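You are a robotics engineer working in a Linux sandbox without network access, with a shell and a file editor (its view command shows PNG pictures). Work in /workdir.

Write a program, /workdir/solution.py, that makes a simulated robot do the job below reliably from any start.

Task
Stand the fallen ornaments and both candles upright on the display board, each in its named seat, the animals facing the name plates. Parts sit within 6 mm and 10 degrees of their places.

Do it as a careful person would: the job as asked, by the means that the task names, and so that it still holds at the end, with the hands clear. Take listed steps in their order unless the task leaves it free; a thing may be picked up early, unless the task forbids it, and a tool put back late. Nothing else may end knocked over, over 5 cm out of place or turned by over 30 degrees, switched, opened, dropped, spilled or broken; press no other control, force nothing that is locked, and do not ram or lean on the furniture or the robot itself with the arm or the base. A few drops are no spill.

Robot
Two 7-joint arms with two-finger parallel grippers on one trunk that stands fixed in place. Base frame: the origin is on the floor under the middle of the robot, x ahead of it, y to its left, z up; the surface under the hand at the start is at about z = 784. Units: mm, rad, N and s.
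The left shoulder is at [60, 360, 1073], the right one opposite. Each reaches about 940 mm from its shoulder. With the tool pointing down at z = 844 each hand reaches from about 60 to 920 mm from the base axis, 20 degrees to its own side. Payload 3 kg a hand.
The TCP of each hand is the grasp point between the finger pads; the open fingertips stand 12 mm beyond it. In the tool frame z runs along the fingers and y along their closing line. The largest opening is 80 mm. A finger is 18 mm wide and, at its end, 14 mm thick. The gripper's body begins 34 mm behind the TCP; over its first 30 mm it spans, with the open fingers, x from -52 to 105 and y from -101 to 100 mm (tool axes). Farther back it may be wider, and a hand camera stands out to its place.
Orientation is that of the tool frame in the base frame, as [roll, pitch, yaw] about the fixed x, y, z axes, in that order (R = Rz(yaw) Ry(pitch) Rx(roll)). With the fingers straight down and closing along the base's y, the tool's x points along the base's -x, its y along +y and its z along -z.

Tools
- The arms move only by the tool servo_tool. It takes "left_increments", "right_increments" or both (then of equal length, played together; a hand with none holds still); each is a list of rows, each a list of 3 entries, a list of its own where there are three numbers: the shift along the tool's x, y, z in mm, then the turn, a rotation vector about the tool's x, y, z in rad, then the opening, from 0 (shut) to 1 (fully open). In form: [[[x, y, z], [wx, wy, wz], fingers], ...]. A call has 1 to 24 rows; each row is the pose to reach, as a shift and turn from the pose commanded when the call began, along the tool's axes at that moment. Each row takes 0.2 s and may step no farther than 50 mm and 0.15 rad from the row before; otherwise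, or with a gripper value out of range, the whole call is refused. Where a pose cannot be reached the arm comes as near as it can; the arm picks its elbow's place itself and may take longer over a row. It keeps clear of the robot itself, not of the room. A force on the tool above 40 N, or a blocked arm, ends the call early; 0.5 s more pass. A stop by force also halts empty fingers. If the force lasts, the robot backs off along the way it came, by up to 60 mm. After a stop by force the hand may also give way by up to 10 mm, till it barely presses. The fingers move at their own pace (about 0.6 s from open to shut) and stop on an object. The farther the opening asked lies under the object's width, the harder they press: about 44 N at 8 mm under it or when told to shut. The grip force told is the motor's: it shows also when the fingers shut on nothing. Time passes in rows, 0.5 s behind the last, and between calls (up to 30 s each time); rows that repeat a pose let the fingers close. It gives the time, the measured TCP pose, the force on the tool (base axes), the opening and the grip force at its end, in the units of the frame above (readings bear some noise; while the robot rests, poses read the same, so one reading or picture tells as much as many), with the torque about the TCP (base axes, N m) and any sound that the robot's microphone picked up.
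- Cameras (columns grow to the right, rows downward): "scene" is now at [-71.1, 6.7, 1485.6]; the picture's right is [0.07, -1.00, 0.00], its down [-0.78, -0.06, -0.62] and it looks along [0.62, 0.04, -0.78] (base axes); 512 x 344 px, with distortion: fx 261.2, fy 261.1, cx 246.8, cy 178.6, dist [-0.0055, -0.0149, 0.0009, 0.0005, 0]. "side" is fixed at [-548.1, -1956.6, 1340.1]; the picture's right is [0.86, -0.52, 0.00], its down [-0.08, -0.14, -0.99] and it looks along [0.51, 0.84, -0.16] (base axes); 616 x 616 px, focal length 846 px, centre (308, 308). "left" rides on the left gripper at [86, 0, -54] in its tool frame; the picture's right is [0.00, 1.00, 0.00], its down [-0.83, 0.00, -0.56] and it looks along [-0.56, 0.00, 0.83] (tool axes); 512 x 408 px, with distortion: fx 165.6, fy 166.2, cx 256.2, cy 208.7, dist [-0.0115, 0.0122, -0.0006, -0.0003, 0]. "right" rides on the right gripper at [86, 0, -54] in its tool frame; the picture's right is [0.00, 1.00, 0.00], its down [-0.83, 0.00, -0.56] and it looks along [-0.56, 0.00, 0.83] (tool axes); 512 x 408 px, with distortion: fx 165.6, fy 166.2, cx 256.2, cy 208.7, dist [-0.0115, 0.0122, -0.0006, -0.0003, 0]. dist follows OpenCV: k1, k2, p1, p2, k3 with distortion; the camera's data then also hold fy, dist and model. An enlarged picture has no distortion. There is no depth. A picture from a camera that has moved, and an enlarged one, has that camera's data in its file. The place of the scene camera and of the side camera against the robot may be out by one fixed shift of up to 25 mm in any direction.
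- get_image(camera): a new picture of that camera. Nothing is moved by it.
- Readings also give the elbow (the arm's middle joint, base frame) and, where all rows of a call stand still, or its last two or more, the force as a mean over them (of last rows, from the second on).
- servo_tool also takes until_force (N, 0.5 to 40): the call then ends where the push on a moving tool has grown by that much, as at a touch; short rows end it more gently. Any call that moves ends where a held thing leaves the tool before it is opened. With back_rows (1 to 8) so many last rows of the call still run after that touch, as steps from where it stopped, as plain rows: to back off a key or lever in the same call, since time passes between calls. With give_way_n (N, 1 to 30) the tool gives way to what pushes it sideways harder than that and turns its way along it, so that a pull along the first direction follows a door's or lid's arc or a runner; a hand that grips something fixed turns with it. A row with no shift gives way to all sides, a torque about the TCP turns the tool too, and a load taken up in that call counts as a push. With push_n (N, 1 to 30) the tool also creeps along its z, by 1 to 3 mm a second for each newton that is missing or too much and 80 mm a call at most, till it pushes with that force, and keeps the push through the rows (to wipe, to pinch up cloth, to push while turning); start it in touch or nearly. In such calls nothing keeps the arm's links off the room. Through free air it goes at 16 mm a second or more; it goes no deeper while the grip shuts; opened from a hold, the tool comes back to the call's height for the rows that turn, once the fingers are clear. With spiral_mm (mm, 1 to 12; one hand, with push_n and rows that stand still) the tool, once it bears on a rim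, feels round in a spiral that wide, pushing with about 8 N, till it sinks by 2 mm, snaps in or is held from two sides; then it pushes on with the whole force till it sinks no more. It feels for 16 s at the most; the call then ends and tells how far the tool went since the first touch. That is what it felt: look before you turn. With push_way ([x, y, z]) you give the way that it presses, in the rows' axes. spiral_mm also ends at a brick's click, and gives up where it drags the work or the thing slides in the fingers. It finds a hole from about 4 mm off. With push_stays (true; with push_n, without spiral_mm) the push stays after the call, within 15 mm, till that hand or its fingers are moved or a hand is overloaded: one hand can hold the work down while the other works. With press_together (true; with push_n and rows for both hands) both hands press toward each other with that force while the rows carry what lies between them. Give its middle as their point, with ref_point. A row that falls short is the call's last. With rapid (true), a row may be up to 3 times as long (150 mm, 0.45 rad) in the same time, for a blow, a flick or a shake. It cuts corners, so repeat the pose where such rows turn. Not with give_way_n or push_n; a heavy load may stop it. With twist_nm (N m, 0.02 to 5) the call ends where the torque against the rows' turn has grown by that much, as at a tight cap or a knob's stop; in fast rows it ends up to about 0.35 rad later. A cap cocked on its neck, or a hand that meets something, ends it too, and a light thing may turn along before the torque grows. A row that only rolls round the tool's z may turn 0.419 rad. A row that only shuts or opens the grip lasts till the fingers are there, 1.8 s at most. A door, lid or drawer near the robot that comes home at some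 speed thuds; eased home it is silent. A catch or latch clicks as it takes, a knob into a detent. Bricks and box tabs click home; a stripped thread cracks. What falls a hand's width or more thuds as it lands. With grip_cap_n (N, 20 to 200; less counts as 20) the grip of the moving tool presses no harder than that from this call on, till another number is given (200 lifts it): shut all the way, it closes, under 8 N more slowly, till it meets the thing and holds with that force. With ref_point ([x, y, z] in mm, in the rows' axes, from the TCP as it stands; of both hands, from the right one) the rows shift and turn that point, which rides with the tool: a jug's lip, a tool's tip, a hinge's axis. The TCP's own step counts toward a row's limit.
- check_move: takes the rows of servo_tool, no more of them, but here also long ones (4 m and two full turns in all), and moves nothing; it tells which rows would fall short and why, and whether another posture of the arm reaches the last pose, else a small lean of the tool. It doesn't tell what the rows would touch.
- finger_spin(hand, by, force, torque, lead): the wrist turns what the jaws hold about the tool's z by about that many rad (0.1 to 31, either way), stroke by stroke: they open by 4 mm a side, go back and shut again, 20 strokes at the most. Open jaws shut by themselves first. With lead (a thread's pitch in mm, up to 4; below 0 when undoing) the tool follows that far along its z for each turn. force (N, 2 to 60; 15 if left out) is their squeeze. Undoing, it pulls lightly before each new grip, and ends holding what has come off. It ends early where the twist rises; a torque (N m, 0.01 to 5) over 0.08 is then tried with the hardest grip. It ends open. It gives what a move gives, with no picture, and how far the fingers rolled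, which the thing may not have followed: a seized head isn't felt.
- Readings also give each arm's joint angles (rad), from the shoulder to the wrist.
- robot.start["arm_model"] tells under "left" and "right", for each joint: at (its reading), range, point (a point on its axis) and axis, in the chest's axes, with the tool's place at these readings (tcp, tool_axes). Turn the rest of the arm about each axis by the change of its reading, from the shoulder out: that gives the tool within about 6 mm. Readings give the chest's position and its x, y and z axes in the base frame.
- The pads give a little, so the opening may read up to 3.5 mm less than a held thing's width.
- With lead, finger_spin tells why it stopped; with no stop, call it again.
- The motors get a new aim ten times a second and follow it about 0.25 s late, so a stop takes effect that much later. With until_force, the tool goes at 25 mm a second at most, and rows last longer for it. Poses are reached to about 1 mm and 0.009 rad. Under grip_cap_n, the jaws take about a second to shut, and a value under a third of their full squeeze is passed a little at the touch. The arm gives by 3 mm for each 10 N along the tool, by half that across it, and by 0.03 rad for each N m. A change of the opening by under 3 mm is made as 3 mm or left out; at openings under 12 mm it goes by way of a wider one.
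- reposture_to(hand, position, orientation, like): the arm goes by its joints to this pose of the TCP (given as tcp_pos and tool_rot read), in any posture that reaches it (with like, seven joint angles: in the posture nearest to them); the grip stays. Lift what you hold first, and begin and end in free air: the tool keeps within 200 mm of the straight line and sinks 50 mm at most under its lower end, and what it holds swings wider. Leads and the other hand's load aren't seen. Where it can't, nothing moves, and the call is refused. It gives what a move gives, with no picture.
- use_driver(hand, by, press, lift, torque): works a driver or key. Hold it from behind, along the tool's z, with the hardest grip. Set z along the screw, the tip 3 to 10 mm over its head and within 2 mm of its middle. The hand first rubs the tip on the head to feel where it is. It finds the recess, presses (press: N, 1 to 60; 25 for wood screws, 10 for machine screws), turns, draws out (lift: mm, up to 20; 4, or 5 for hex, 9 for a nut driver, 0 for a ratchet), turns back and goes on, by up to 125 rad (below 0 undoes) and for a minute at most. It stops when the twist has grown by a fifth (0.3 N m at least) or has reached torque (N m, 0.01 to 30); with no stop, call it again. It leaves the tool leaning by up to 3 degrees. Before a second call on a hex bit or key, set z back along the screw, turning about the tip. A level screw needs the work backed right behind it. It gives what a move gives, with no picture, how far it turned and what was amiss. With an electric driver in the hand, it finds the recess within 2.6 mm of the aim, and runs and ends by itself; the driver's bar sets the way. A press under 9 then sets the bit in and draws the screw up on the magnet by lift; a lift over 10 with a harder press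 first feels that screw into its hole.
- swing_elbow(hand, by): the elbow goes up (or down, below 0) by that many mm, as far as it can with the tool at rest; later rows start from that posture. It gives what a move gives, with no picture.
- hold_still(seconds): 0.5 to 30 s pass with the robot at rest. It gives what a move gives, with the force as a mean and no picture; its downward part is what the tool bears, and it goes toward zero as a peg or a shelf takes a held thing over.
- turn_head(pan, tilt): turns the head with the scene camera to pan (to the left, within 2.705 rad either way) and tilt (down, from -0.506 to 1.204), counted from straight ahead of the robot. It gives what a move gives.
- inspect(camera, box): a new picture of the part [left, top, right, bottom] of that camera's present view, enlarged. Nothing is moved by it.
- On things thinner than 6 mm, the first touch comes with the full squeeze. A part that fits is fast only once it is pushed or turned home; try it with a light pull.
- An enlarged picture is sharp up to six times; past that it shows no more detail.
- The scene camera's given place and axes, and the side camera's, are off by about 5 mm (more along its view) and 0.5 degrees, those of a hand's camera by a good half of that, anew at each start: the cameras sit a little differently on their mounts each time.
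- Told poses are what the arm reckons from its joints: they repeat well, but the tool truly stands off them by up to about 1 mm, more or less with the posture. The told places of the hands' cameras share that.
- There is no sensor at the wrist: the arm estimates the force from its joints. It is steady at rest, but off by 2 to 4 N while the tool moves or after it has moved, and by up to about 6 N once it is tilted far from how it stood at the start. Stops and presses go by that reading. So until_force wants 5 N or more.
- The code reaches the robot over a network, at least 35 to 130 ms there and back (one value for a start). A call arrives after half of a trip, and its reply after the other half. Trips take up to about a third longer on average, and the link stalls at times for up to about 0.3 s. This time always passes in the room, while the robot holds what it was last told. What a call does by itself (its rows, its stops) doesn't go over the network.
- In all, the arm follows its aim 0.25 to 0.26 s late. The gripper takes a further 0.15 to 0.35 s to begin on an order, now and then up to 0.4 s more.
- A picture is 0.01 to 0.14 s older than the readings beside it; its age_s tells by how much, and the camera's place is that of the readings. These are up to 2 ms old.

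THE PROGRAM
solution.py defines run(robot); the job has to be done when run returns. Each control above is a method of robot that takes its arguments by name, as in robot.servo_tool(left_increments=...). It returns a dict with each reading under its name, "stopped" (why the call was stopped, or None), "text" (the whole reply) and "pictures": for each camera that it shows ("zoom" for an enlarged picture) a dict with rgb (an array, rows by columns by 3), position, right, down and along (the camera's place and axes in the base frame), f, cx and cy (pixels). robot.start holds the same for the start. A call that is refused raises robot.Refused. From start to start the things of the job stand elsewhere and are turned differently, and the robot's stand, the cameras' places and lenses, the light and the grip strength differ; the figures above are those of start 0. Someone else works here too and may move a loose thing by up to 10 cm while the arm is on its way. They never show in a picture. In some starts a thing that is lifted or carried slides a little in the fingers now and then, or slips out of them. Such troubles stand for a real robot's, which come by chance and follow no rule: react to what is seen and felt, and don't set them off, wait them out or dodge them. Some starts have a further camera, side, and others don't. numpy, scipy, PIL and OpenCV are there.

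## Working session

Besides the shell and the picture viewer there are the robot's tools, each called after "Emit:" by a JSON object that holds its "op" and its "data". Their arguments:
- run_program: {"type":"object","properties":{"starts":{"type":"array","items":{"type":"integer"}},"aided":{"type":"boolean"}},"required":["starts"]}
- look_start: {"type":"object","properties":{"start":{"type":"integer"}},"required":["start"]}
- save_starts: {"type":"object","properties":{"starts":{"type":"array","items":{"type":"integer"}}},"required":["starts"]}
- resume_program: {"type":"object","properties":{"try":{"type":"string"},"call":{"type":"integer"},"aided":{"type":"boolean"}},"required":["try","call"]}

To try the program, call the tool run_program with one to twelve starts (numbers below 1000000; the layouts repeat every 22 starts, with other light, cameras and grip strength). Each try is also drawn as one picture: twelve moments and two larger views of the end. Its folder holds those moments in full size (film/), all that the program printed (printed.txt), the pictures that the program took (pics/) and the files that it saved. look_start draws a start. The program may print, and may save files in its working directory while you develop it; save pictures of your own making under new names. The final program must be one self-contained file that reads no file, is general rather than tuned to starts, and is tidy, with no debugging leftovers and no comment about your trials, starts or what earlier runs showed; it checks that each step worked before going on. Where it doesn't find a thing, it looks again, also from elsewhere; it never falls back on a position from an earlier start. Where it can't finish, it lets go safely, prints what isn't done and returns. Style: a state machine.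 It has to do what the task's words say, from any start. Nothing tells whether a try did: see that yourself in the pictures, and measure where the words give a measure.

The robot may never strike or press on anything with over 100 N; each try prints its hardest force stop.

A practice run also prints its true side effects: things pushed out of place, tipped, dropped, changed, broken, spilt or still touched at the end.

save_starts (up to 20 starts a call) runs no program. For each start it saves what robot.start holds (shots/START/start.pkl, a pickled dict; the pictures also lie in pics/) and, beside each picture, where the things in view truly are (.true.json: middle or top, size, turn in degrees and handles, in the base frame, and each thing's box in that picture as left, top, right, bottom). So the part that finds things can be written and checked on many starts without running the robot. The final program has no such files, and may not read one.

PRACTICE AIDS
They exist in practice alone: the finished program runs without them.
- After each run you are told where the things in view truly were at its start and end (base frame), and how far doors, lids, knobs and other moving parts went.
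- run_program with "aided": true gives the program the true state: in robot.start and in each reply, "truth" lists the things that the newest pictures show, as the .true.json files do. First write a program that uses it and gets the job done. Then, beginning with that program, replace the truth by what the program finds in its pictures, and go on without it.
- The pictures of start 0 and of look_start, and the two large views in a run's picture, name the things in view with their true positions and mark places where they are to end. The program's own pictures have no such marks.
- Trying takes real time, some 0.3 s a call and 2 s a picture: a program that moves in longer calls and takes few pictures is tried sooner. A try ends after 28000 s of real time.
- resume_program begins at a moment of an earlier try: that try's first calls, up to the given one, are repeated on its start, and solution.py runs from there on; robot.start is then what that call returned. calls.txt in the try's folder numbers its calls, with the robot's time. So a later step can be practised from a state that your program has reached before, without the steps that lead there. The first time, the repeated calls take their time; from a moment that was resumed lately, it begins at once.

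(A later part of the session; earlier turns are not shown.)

View /workdir/start0/pics/000_scene.png

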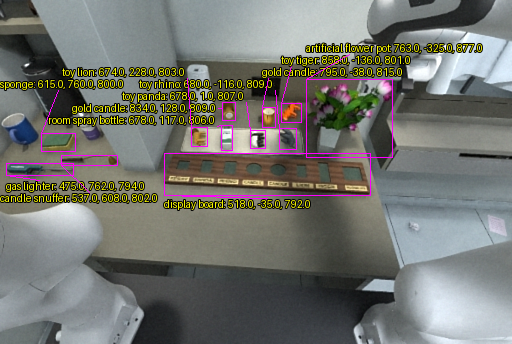

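```bash
cd /workdir; python3 tools/grid.py runs/006_start0 6 300 && cp viz/m.png viz/a.png; python3 tools/grid.py runs/007_start0 6 300 && cp viz/m.png viz/b.png; cat dev/e2.py dev/e3.py; cat dev/kin.py
```

```text
def run(robot):
    b=Bot(robot); t=time.time()
    goto(b,'left',tool([330,560,1100]))
    by=-35
    for h,y in (('right',by-100),('left',by+130)):
        if h=='left': goto(b,'right',tool([400,-450,1100])); goto(b,'left',tool([380,250,1100]))
        for yaw,lean,d in ((0,0,280),(90,0,260),(-90,0,260),(180,-10,260),(0,20,200),(180,-40,220)):
            if goto(b,h,lookpose([510,y,800],d,yaw,lean,15)): b.shot(h,[510,y,800],170,'board')
    for yy in(-250,-80,80,250): b.shot('scene',[518,by+yy,800],110,'board')
    th={t['name']:t['centre'] for t in robot.start['truth']}
    for h,n in (('left','toy lion'),('left','room spray bottle'),('right','toy panda'),('right','toy rhino')):
        if n=='toy panda': goto(b,'left',tool([380,250,1100])); goto(b,'left',tool([330,500,1100])); goto(b,'right',tool([500,-100,1100]))
        for yaw,lean,d in ((0,-10,200),(0,25,200),(60,20,200)):
            if goto(b,h,lookpose(th[n],d,yaw,lean,10)): b.shot(h,th[n],65,n)
    print(time.time()-t)
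    b.save()
def run(robot):
    b=Bot(robot); t=time.time()
    by=-35
    th={t['name']:t['centre'] for t in robot.start['truth']}
    pot=[690,-300,830]
    for p,yaw,lean in (([760,-150,1080],0,-10),([700,-100,1080],30,20),([700,-300,1100],-40,20),([620,-30,1000],-30,45),([600,-450,1000],50,45),([500,-300,950],0,50),([760,-300,1100],0,-20),([620,-120,930],-70,30)):
        if goto(b,'right',tool(p,yaw,lean)):
            b.shot('right',th['toy tiger'],80,'tiger'); b.shot('right',pot,90,'pot'); b.shot('right',[780,-330,870],220,'flowers')
            if yaw in(30,-30): b.shot('right',[810,40,810],130,'candles')
    goto(b,'right',tool([530,-250,1000]))
    b.fingers('right',0)
    for x,y in ((529,by-297),(529,by-250),(400,by-250)):
        b.move('right',tool([x,y,830])); r=b.move('right',tool([x,y,790]),step=2,until_force=5); print('touch',r['right_tcp_pos'],r['right_contact_force']); b.move('right',tool([x,y,830]))
    b.move('right',tool([500,-300,1050]))
    for x,y in ((760,-310),(790,-270)):
        b.move('right',tool([x,y,1030])); r=b.move('right',tool([x,y,900]),step=6,until_force=5); print('flower',r['right_tcp_pos'],r['right_contact_force'])
        p=b.shot('side',[780,-320,900],200,'touch'); print([t for t in p['truth'] if 'pot' in t['name']]); b.move('right',tool([x,y,1030]))
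    b.save()
class Arm:
    def __init__(s,m,chest):
        s.at=np.array(m['at']); s.lo,s.hi=np.array(m['range']).T
        s.pt=np.array(m['point'])+chest; s.ax=np.array([unit(a) for a in m['axis']])
        u,_,vt=np.linalg.svd(np.array(m['tool_axes']).T); s.T0=pose(u@vt,np.array(m['tcp'])+chest)
        s.K=[np.array([[0,-a[2],a[1]],[a[2],0,-a[0]],[-a[1],a[0],0]]) for a in s.ax]
    def links(s,q):
        T=np.eye(4); out=[]
        for i in range(7):
            t=q[i]-s.at[i]; R=np.eye(3)+math.sin(t)*s.K[i]+(1-math.cos(t))*s.K[i]@s.K[i]
            T=T@pose(R,s.pt[i]-R@s.pt[i]); out.append(T)
        return np.array(out)
    def fk(s,q): return s.links(q)[6]@s.T0
    def ik(s,T,q0,pref=None,it=80,w=np.array([0,0,1.,0,0.1,0,0])):
        q=np.array(q0,float)
        for k in range(it):
            L=s.links(q); F=L[6]@s.T0
            e=np.r_[(T[:3,3]-F[:3,3])/300,rotvec(T[:3,:3]@F[:3,:3].T)]
            a=np.einsum('nij,nj->ni',L[:,:3,:3],s.ax); p=np.einsum('nij,nj->ni',L[:,:3,:3],s.pt)+L[:,:3,3]
            J=np.vstack([np.cross(a,F[:3,3]-p).T/300,a.T])
            Ji=J.T@np.linalg.inv(J@J.T+1e-4*np.eye(6)); d=Ji@e
            if pref is not None and k<it-10:
                g=-w*(q-pref)+2*np.maximum(0,s.lo+0.3-q)-2*np.maximum(0,q-s.hi+0.3)
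                d+=(np.eye(7)-Ji@J)@g*0.5
            d*=min(1,0.4/max(abs(d).max(),1e-9)); q=np.clip(q+d,s.lo+0.03,s.hi-0.03)
            if abs(d).max()<1e-4: break
        return q if np.linalg.norm(e)<3e-3 else None
HOME=np.array([0,-0.4,0,2.3,0,1.2,0])
def arms(start): return {h:Arm(start['arm_model'][h],np.array(start['chest position'])) for h in('left','right')}
def goto(b,h,T,q=None):
    if not hasattr(b,'arm'): b.arm=arms(b.r.start)
    if q is None:
        for q7 in (b.q(h)[6],0,-2.5,1.5):
            q0=HOME.copy(); q0[6]=q7
            q=b.arm[h].ik(T,q0,HOME)
            if q is not None: break
    if q is None: print('no ik',h,T[:3,3]); return None
    t0=b.last['time_s']
    try: r=b.upd(b.r.reposture_to(hand=h,position=T[:3,3].tolist(),orientation=Rot.from_matrix(T[:3,:3]).as_euler('xyz').tolist(),like=q.tolist()))
    except b.r.Refused as e: print('refused',h,T[:3,3],e); return None
    e=inv(b.T(h))@T
    log('goto',h,T[:3,3].round(),'dt %.1f'%(r['time_s']-t0),r['stopped'],'dq',abs(b.q(h)-q).max().round(3),'err',np.linalg.norm(e[:3,3]).round(1),np.linalg.norm(rotvec(e[:3,:3])).round(3),'fk',(b.arm[h].fk(b.q(h))[:3,3]-b.T(h)[:3,3]).round(1),b.q(h))
    return r
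def lookpose(at,dist,yaw,lean,off=20):
    """tool pose with target at dist from the camera, off degrees from the tool z toward the fingers"""
    T=tool([0,0,0],yaw,lean); v=np.array([86-dist*math.sin(off*D),0,-54+dist*math.cos(off*D)])
    T[:3,3]=np.asarray(at)-T[:3,:3]@v; return T
```

View /workdir/viz/a.png

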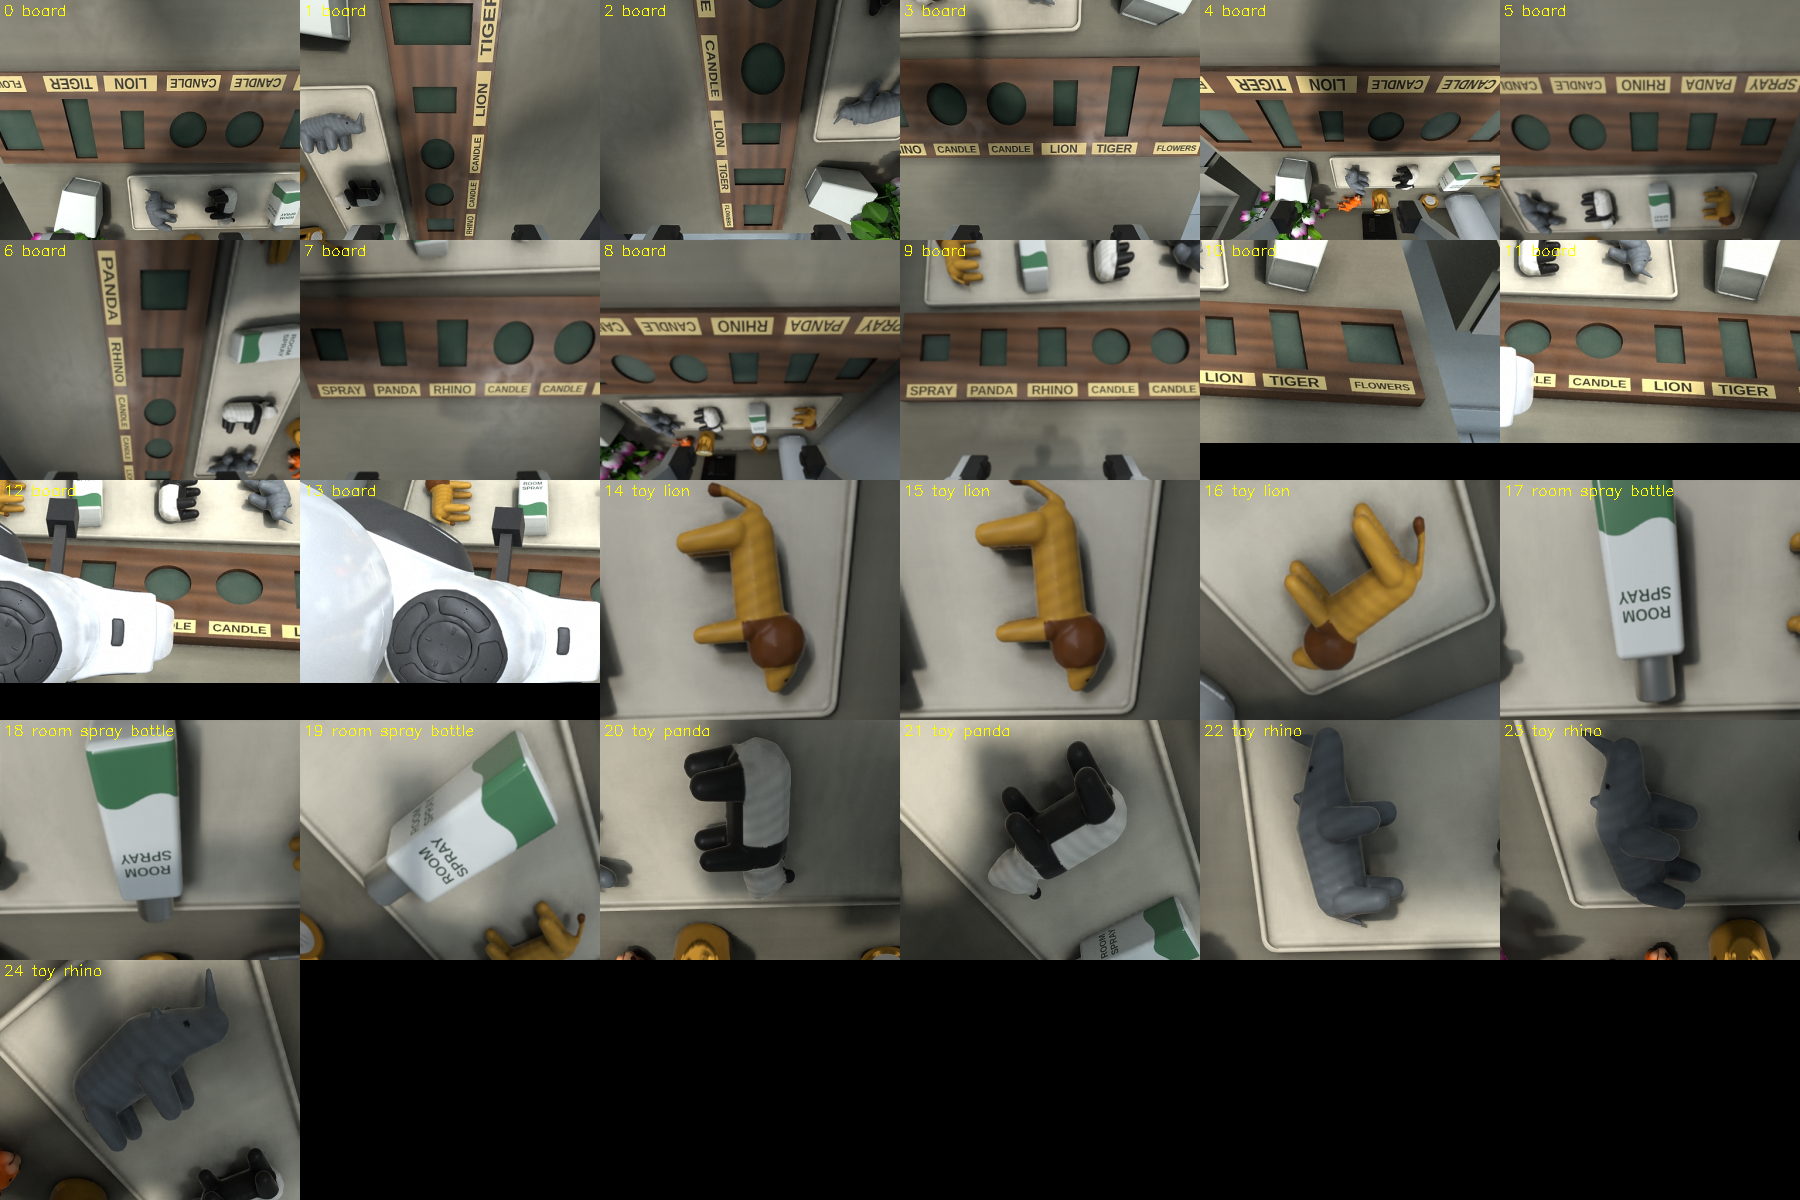

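View /workdir/viz/b.png

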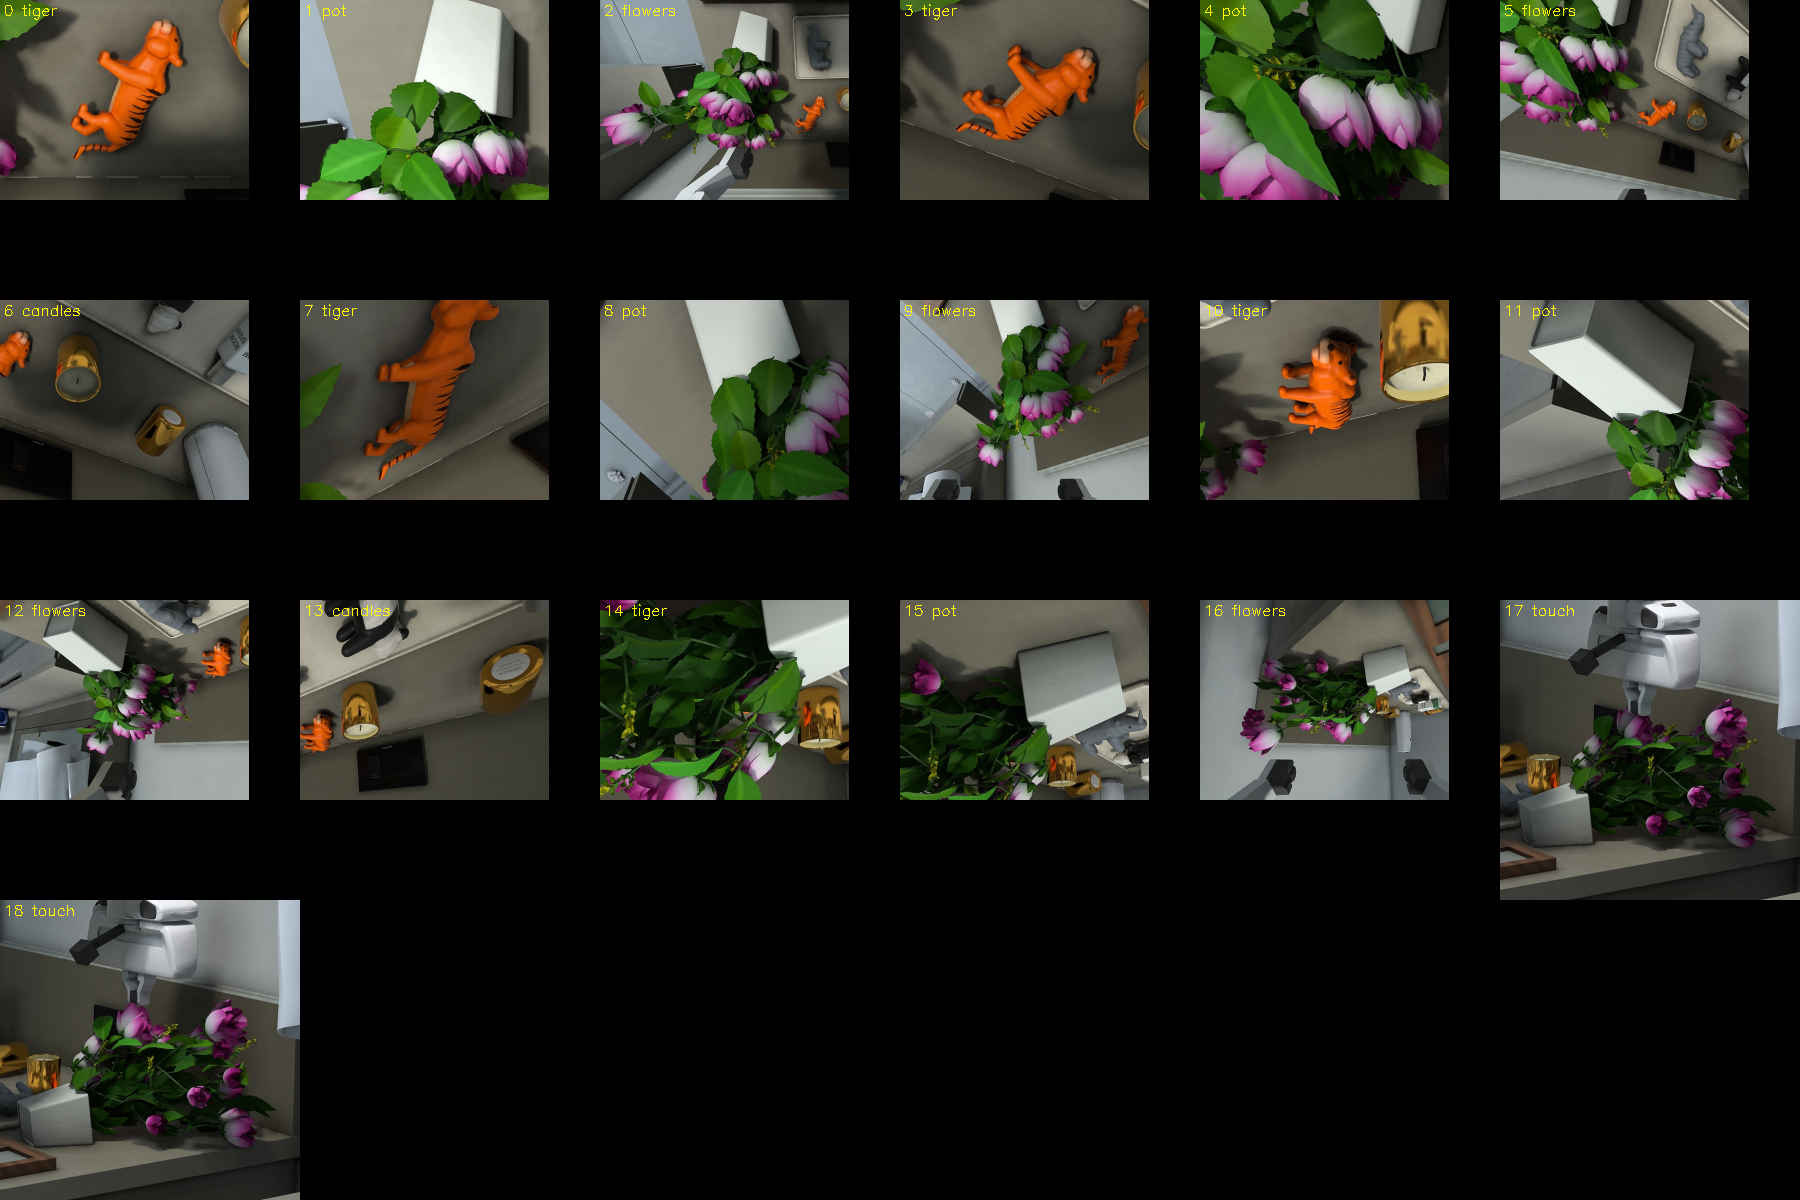

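```bash
cd /workdir; cat > tools/carve.py <<'E'
import sys; sys.path.insert(0,'tools')
from fitlib import *
S,P=pickle.load(open('tools/shapes1.pkl','rb')); T=P['pot'][0]
sh=[p for p in load('007_start0') if p['tag'] in('flowers',)]
g=np.stack(np.meshgrid(np.arange(-190,111,4),np.arange(-200,141,4),np.arange(50,350,4),indexing='ij'),-1).reshape(-1,3).astype(float)
W=apply(T,g); ok=W[:,2]>783; miss=np.zeros(len(g)); seen=np.zeros(len(g)); ims=[]
for p in sh:
    f=feat(p); l=np.log(p['rgb'].astype(float)+8); r=l[...,0]-l[...,1]; b=l[...,2]-l[...,1]
    m=((r<0.02)&(b<-0.28))|((r>0.2)&(b>0.1))|((r<-0.2)&(b<-0.05))
    m=ndi.binary_opening(m,iterations=1)
    lab,n=ndi.label(ndi.binary_dilation(m,iterations=5)); big=np.argmax(np.bincount(lab[lab>0])); m&=lab==big
    m=ndi.binary_fill_holes(ndi.binary_closing(m,iterations=7)); m=ndi.binary_dilation(m,iterations=2)
    Sp,I,C,L=expand(S['pot']); uv=proj(p,apply(T,Sp[:,:3])); mm=m.astype(np.uint8); cv2.fillConvexPoly(mm,cv2.convexHull(uv.astype(np.int32)),1)
    uv=proj(p,W); H,Wd=m.shape; z=apply(inv(camT(p)),W)[:,2]; ins=(uv>=0).all(1)&(uv[:,0]<Wd)&(uv[:,1]<H)&(z>0)
    v=np.ones(len(g),bool); v[ins]=mm[uv[ins,1].astype(int),uv[ins,0].astype(int)]>0; miss+=~v; seen+=ins
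    im=p['rgb'][:,:,::-1].copy(); cv2.drawContours(im,cv2.findContours(mm,cv2.RETR_LIST,cv2.CHAIN_APPROX_NONE)[0],-1,(0,255,255),1); ims.append(im)
keep=ok&(miss==0)&(seen>=3); V=g[keep]; print(len(V),V.min(0),V.max(0))
np.save('tools/flowers.npy',V)
for a,b in((0,2),(1,2),(0,1)):
    im=np.zeros((410,512,3),np.uint8); np.add.at(im,((380-V[:,b] if b==2 else 200-V[:,b]).astype(int),(V[:,a]+256).astype(int)),4); im=cv2.dilate(im,np.ones((4,4)))
    ims.append(ruler(im,-256,380 if b==2 else 200,1,50,1,-1))
grid(ims,3,'viz/m.png',512)
E
python3 tools/carve.py
```

```text
83775 [-154. -200.   50.] [ 62. 100. 346.]
```

View /workdir/viz/m.png

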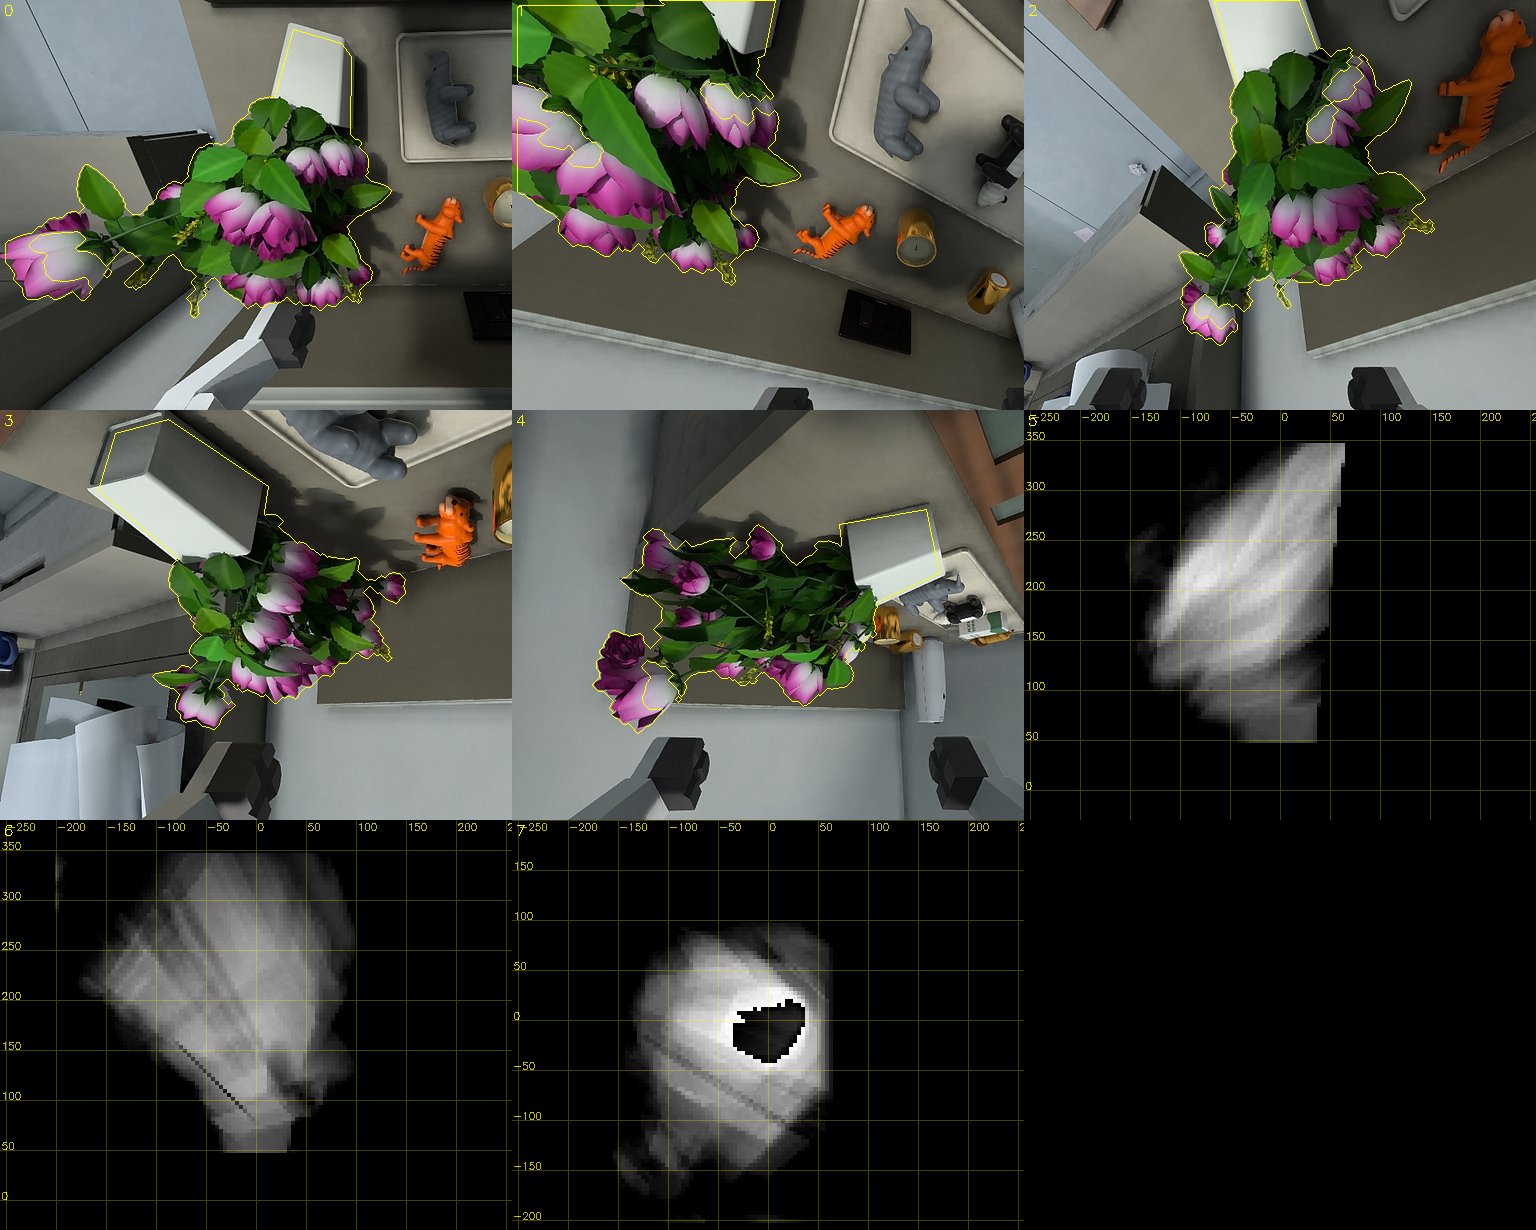

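```bash
cd /workdir; sed -i 's/m=ndi.binary_opening(m,iterations=1)/m=ndi.binary_opening(m,iterations=1); m|=ndi.binary_dilation(ndi.binary_opening((r>0.3)\&(b>0.15),iterations=2),iterations=22)\&(r>-0.1)\&(b>-0.06)\&(l[...,1]>4.7)\&(abs(r-b)<0.2)/' tools/carve.py; cat >> tools/carve.py <<'E'
from scipy.spatial import cKDTree
from scipy.spatial.distance import cdist
keep&=(g[:,2]<=326)&(g[:,1]>-182)&~((abs(g[:,0])<44)&(abs(g[:,1])<44)&(g[:,2]<84))&(g[:,2]>70)
V=g[keep]; rs=np.random.default_rng(0); out=cKDTree(g[~keep]); C=V[rs.choice(len(V),5000,replace=False)]; r=out.query(C)[0]+np.where(C[:,2]<125,7,11)
r=np.minimum(r,(apply(T,C)[:,2]-784)+4)
surf=V[out.query(V)[0]<7]; surf=surf[rs.choice(len(surf),6000,replace=False)]; cov=cdist(C,surf)<r[:,None]+3; left=np.ones(len(surf),bool); B=[]
for k in range(36):
    j=(cov[:,left].sum(1)).argmax(); B.append((*C[j],round(r[j]))); left&=~cov[j]
B=np.array(B,int); d=(cdist(surf,B[:,:3])-B[:,3]).min(1); print(np.percentile(d,[50,90,99,100])); print(sorted(map(tuple,B.tolist()),key=lambda b:b[2]))
ims=[]
for p in sh+[q for q in load('007_start0') if q['tag']=='touch'][:1]:
    im=p['rgb'][:,:,::-1].copy(); m=np.zeros(im.shape[:2],np.uint8); dirs=rs.normal(size=(200,3)); dirs/=np.linalg.norm(dirs,axis=1)[:,None]
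    for b in B:
        Q=apply(T,b[:3]+dirs*b[3]); 
        if apply(inv(camT(p)),Q)[:,2].min()>10: cv2.fillConvexPoly(m,cv2.convexHull(proj(p,Q).astype(np.int32)),1)
    cv2.drawContours(im,cv2.findContours(m,cv2.RETR_LIST,cv2.CHAIN_APPROX_NONE)[0],-1,(0,255,255),1); ims.append(im)
grid(ims,3,'viz/m.png',420)
E
python3 tools/carve.py
```

```text
94740 [-166. -200.   50.] [ 62. 100. 346.]
[-2.67  6.99 15.89 29.99]
[(-2, -36, 98, 18), (10, 0, 114, 33), (-86, -4, 126, 39), (-42, 16, 130, 57), (-34, 64, 138, 29), (-86, -56, 142, 24), (-142, -36, 150, 20), (-34, -88, 154, 27), (-30, -4, 162, 63), (-94, 8, 166, 47), (-98, 16, 170, 45), (-2, -36, 182, 50), (-90, -72, 194, 36), (-106, -136, 198, 27), (-58, -100, 210, 42), (-58, 48, 210, 40), (-18, -112, 210, 37), (-22, 0, 226, 74), (-14, -116, 234, 37), (-86, -160, 234, 23), (-142, -132, 234, 26), (-46, -12, 238, 58), (18, -60, 242, 39), (-126, -156, 246, 27), (18, 84, 262, 23), (-90, -116, 262, 19), (2, -44, 270, 56), (-50, -76, 270, 19), (10, -120, 274, 21), (-62, -140, 278, 18), (-18, -32, 282, 49), (26, -84, 290, 34), (30, 68, 290, 25), (18, 0, 294, 44), (26, -68, 306, 35), (42, 52, 318, 22)]
```

View /workdir/viz/m.png

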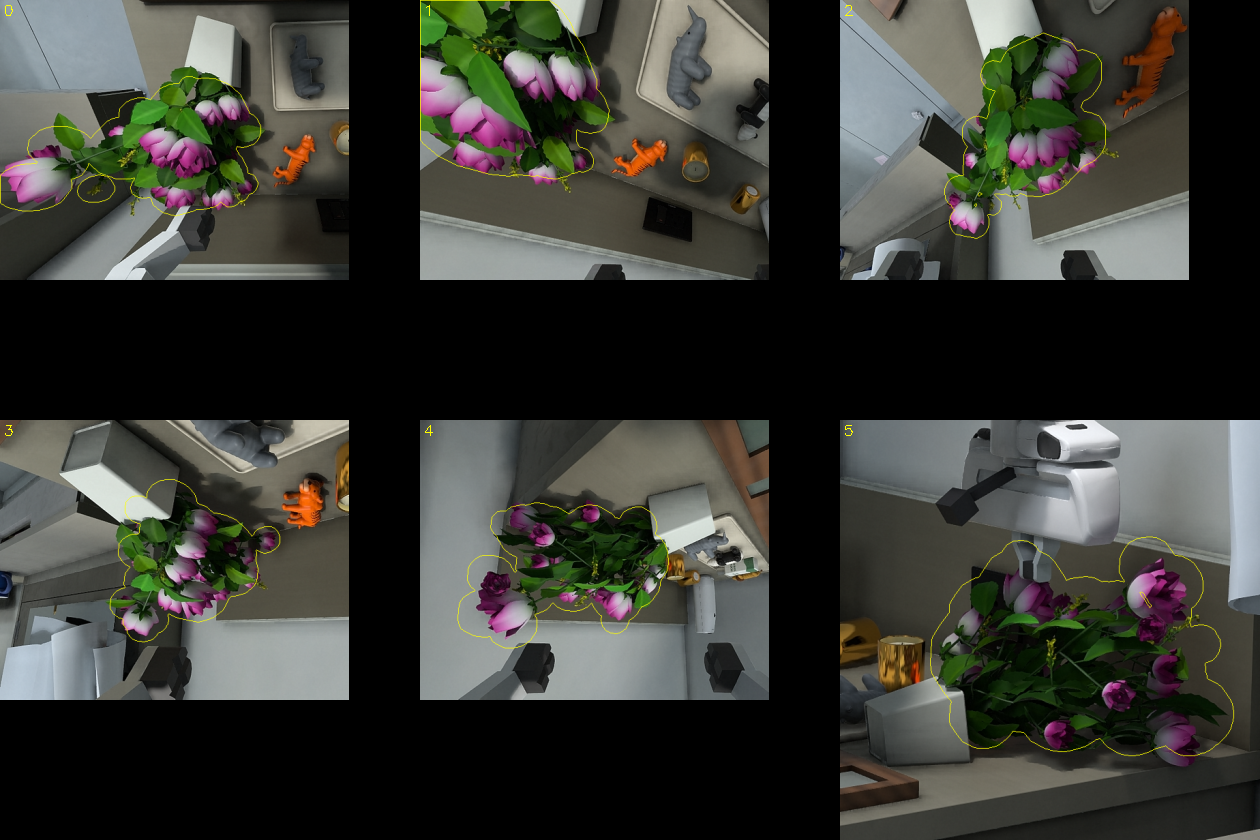

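```bash
cd /workdir; cat > tools/rests.py <<'E'
import sys; sys.path.insert(0,'tools')
from fitlib import *
from scipy.optimize import minimize
S,P=pickle.load(open('tools/shapes1.pkl','rb'))
rs=np.random.default_rng(0); Dd=rs.normal(size=(300,3)); Dd/=np.linalg.norm(Dd,axis=1)[:,None]
for n,sx in (('lion',7.4),('panda',13.2),('rhino',12.5),('tiger',3.8)):
    Sp,I,C,L=expand(S[n]); Sp[:,0]+=sx
    g=rs.uniform([-80,-25,0],[80,25,65],(60000,3)); ins=np.zeros(len(g),bool)
    for p in range(I.max()+1):
        s=Sp[I==p]; h=(s[:,:3]@Dd.T+s[:,3:]).max(0); ins|=((g@Dd.T-h).max(1)<0)
    com=g[ins].mean(0); print(n,'com',com,'vol',ins.mean()*160*50*65/1000)
    def up(a): return Rot.from_euler('xy',a,degrees=True).as_matrix()[2]
    H=lambda a:(com@up(a)-(Sp[:,:3]@up(a)-Sp[:,3]).min())
    res={}
    for d in Dd:
        a=np.degrees([math.atan2(d[1],d[2]),-math.asin(d[0])])
        for st in (3,1,.3):
            while True:
                c=[a+st*np.array([math.cos(t),math.sin(t)]) for t in np.arange(12)*np.pi/6]; v=[H(x) for x in c]
                if min(v)<H(a)-1e-6: a=c[int(np.argmin(v))]
                else: break
        u=up(a); k=next((k for k in res if np.dot(k,u)>.99),None)
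        if k is None: res[tuple(u)]=[a,1,H(a)]
        else: res[k][1]+=1
    for a,c,h in sorted(res.values(),key=lambda r:-r[1]):
        if c>2: print('   ',a.round(),c,round(h,1))
    for col,mode,sp in S[n]: print('     ("%s", %s, %s),'%(col,['ONE','PAIR'][mode],[(round(x+sx,1),abs(y) if abs(y)<.05 else y,z,r) for x,y,z,r in sp]))
E
timeout 500 python3 tools/rests.py
```

```text
lion com [10.87 -0.02 36.66] vol 51.26333333333333
    [-88.   0.] 72 15.4
    [88.  0.] 70 15.4
    [117. -10.] 54 16.1
    [-113.   -8.] 54 16.1
    [-0. -0.] 13 35.9
    [105.  -5.] 11 16.0
    [-0. 48.] 10 32.8
    [-101.   -4.] 8 15.9
    [-19.  49.] 3 33.4
     ("ochre", ONE, [(-19.5, 0.0, 37.3, 10.8), (17.1, 0.0, 38.1, 13.6), (-27.7, 0.0, 39.8, 4.0)]),
     ("brown", ONE, [(31.0, 0.0, 45.4, 15.6)]),
     ("ochre", ONE, [(43.1, 0.0, 46.5, 9.1), (53.3, 0.0, 42.3, 4.8)]),
     ("ochre", PAIR, [(-21.4, 9.9, 29.1, 5.4), (-21.0, 9.8, 4.8, 3.9)]),
     ("ochre", PAIR, [(21.1, 9.6, 30.0, 5.4), (21.1, 9.2, 4.7, 3.9)]),
     ("ochre", ONE, [(-30.4, 0.0, 42.3, 1.5), (-41.4, 0.0, 21.8, 2.5)]),
panda com [ 8.25 -0.16 32.83] vol 65.90133333333334
    [95. -2.] 119 16.4
    [-94.  -2.] 113 16.7
    [-186.   -7.] 24 20.3
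    [-0. -0.] 15 31.9
    [ 0. 42.] 14 32.5
    [ 40. -77.] 7 38.0
    [-167.   -7.] 5 20.5
     ("white", ONE, [(-15.3, 0.0, 35.0, 15.4), (7.4, 0.0, 35.9, 16.2)]),
     ("black", ONE, [(19.5, 0.0, 35.4, 16.8)]),
     ("white", ONE, [(42.0, 0.0, 40.4, 12.9), (52.5, 0.0, 37.3, 6.3), (37.2, 0.0, 40.0, 11.0)]),
     ("black", PAIR, [(41.8, 8.1, 53.1, 3.3)]),
     ("black", PAIR, [(-18.8, 9.4, 23.9, 6.8), (-19.2, 9.2, 6.6, 5.4)]),
     ("black", PAIR, [(19.7, 9.6, 28.0, 7.5), (19.3, 9.8, 6.1, 5.2)]),
     ("black", ONE, [(-10.8, 0.0, 28.2, 9.8), (13.2, 0.0, 28.2, 9.7)]),
rhino com [ 6.52 -0.06 32.95] vol 77.49733333333333
    [-108.   -0.] 131 18.5
    [109.  -1.] 131 18.4
    [ 0. -0.] 25 31.8
    [-0. 30.] 8 35.2
    [ -0. -59.] 4 41.8
     ("slate", ONE, [(-17.2, 0.0, 36.9, 16.2), (19.1, 0.0, 37.1, 17.3)]),
     ("slate", ONE, [(31.8, 0.0, 36.5, 12.6), (54.1, 0.0, 28.8, 7.4)]),
     ("slate", ONE, [(56.8, 0.0, 34.9, 3.4), (62.8, 0.0, 48.7, 0.9)]),
     ("slate", PAIR, [(36.2, 6.5, 50.7, 1.8)]),
     ("slate", PAIR, [(-19.9, 11.0, 30.6, 8.5), (-20.1, 11.3, 7.1, 5.7)]),
     ("slate", PAIR, [(19.9, 10.9, 31.0, 8.6), (20.0, 11.0, 6.8, 5.8)]),
     ("slate", ONE, [(-33.1, 0.0, 42.2, 2.0), (-37.2, 0.0, 28.3, 1.8)]),
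tiger com [ 8.14 -0.18 36.23] vol 74.386
    [-90.   1.] 95 16.3
    [87.  3.] 92 16.5
    [-180.   -6.] 24 20.1
    [1. 1.] 15 36.7
    [-138.   -8.] 15 20.9
    [129.  -6.] 14 21.5
    [160.  -8.] 9 21.1
    [ 0. 36.] 6 41.4
    [170.  -7.] 5 20.7
    [-113.   -5.] 5 19.7
    [-167.   -7.] 5 20.9
    [142.  -8.] 5 21.6
    [-156.   -8.] 4 21.3
    [102.  -1.] 3 19.0
     ("orange", ONE, [(-28.3, 0.0, 40.2, 12.5), (13.8, 0.0, 37.4, 14.0)]),
     ("orange", PAIR, [(19.5, 5.1, 50.6, 6.9), (18.8, 9.0, 33.0, 7.0)]),
     ("orange", ONE, [(28.6, 0.0, 38.5, 13.5), (45.5, 0.0, 40.7, 10.3)]),
     ("orange", ONE, [(53.3, 0.0, 41.4, 13.4), (65.8, 0.0, 35.2, 6.2)]),
     ("orange", PAIR, [(45.4, 12.2, 56.3, 3.4), (48.0, 8.0, 50.0, 3.6)]),
     ("orange", PAIR, [(18.5, 9.0, 32.9, 6.7), (23.1, 8.8, 5.0, 3.7)]),
     ("orange", PAIR, [(23.5, 8.6, 4.0, 4.1), (28.1, 8.3, 3.0, 2.8)]),
     ("orange", ONE, [(-29.3, 7.6, 38.0, 8.9), (-22.5, 9.3, 21.1, 5.8)]),
     ("orange", ONE, [(-23.1, 10.0, 20.9, 4.5), (-30.1, 9.5, 13.9, 3.5), (-29.6, 10.2, 3.8, 4.5)]),
     ("orange", ONE, [(-29.2, 9.9, 3.8, 4.2), (-22.9, 9.5, 2.8, 4.0)]),
     ("orange", ONE, [(-29.9, -8.2, 37.9, 10.4), (-26.5, -9.6, 22.7, 5.5)]),
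     ("orange", ONE, [(-26.6, -9.8, 22.2, 4.4), (-35.9, -10.7, 13.9, 3.3), (-34.6, -10.0, 3.9, 3.9)]),
     ("orange", ONE, [(-34.5, -9.7, 4.1, 4.1), (-28.0, -10.1, 3.7, 3.0)]),
     ("orange", ONE, [(-40.2, 0.0, 44.9, 2.8), (-47.3, 0.0, 38.2, 2.7)]),
     ("orange", ONE, [(-47.2, 0.0, 38.0, 2.4), (-53.9, 0.0, 18.3, 2.4)]),
     ("orange", ONE, [(-53.5, 0.0, 17.7, 2.1), (-64.7, 0.0, 13.2, 2.2)]),
```

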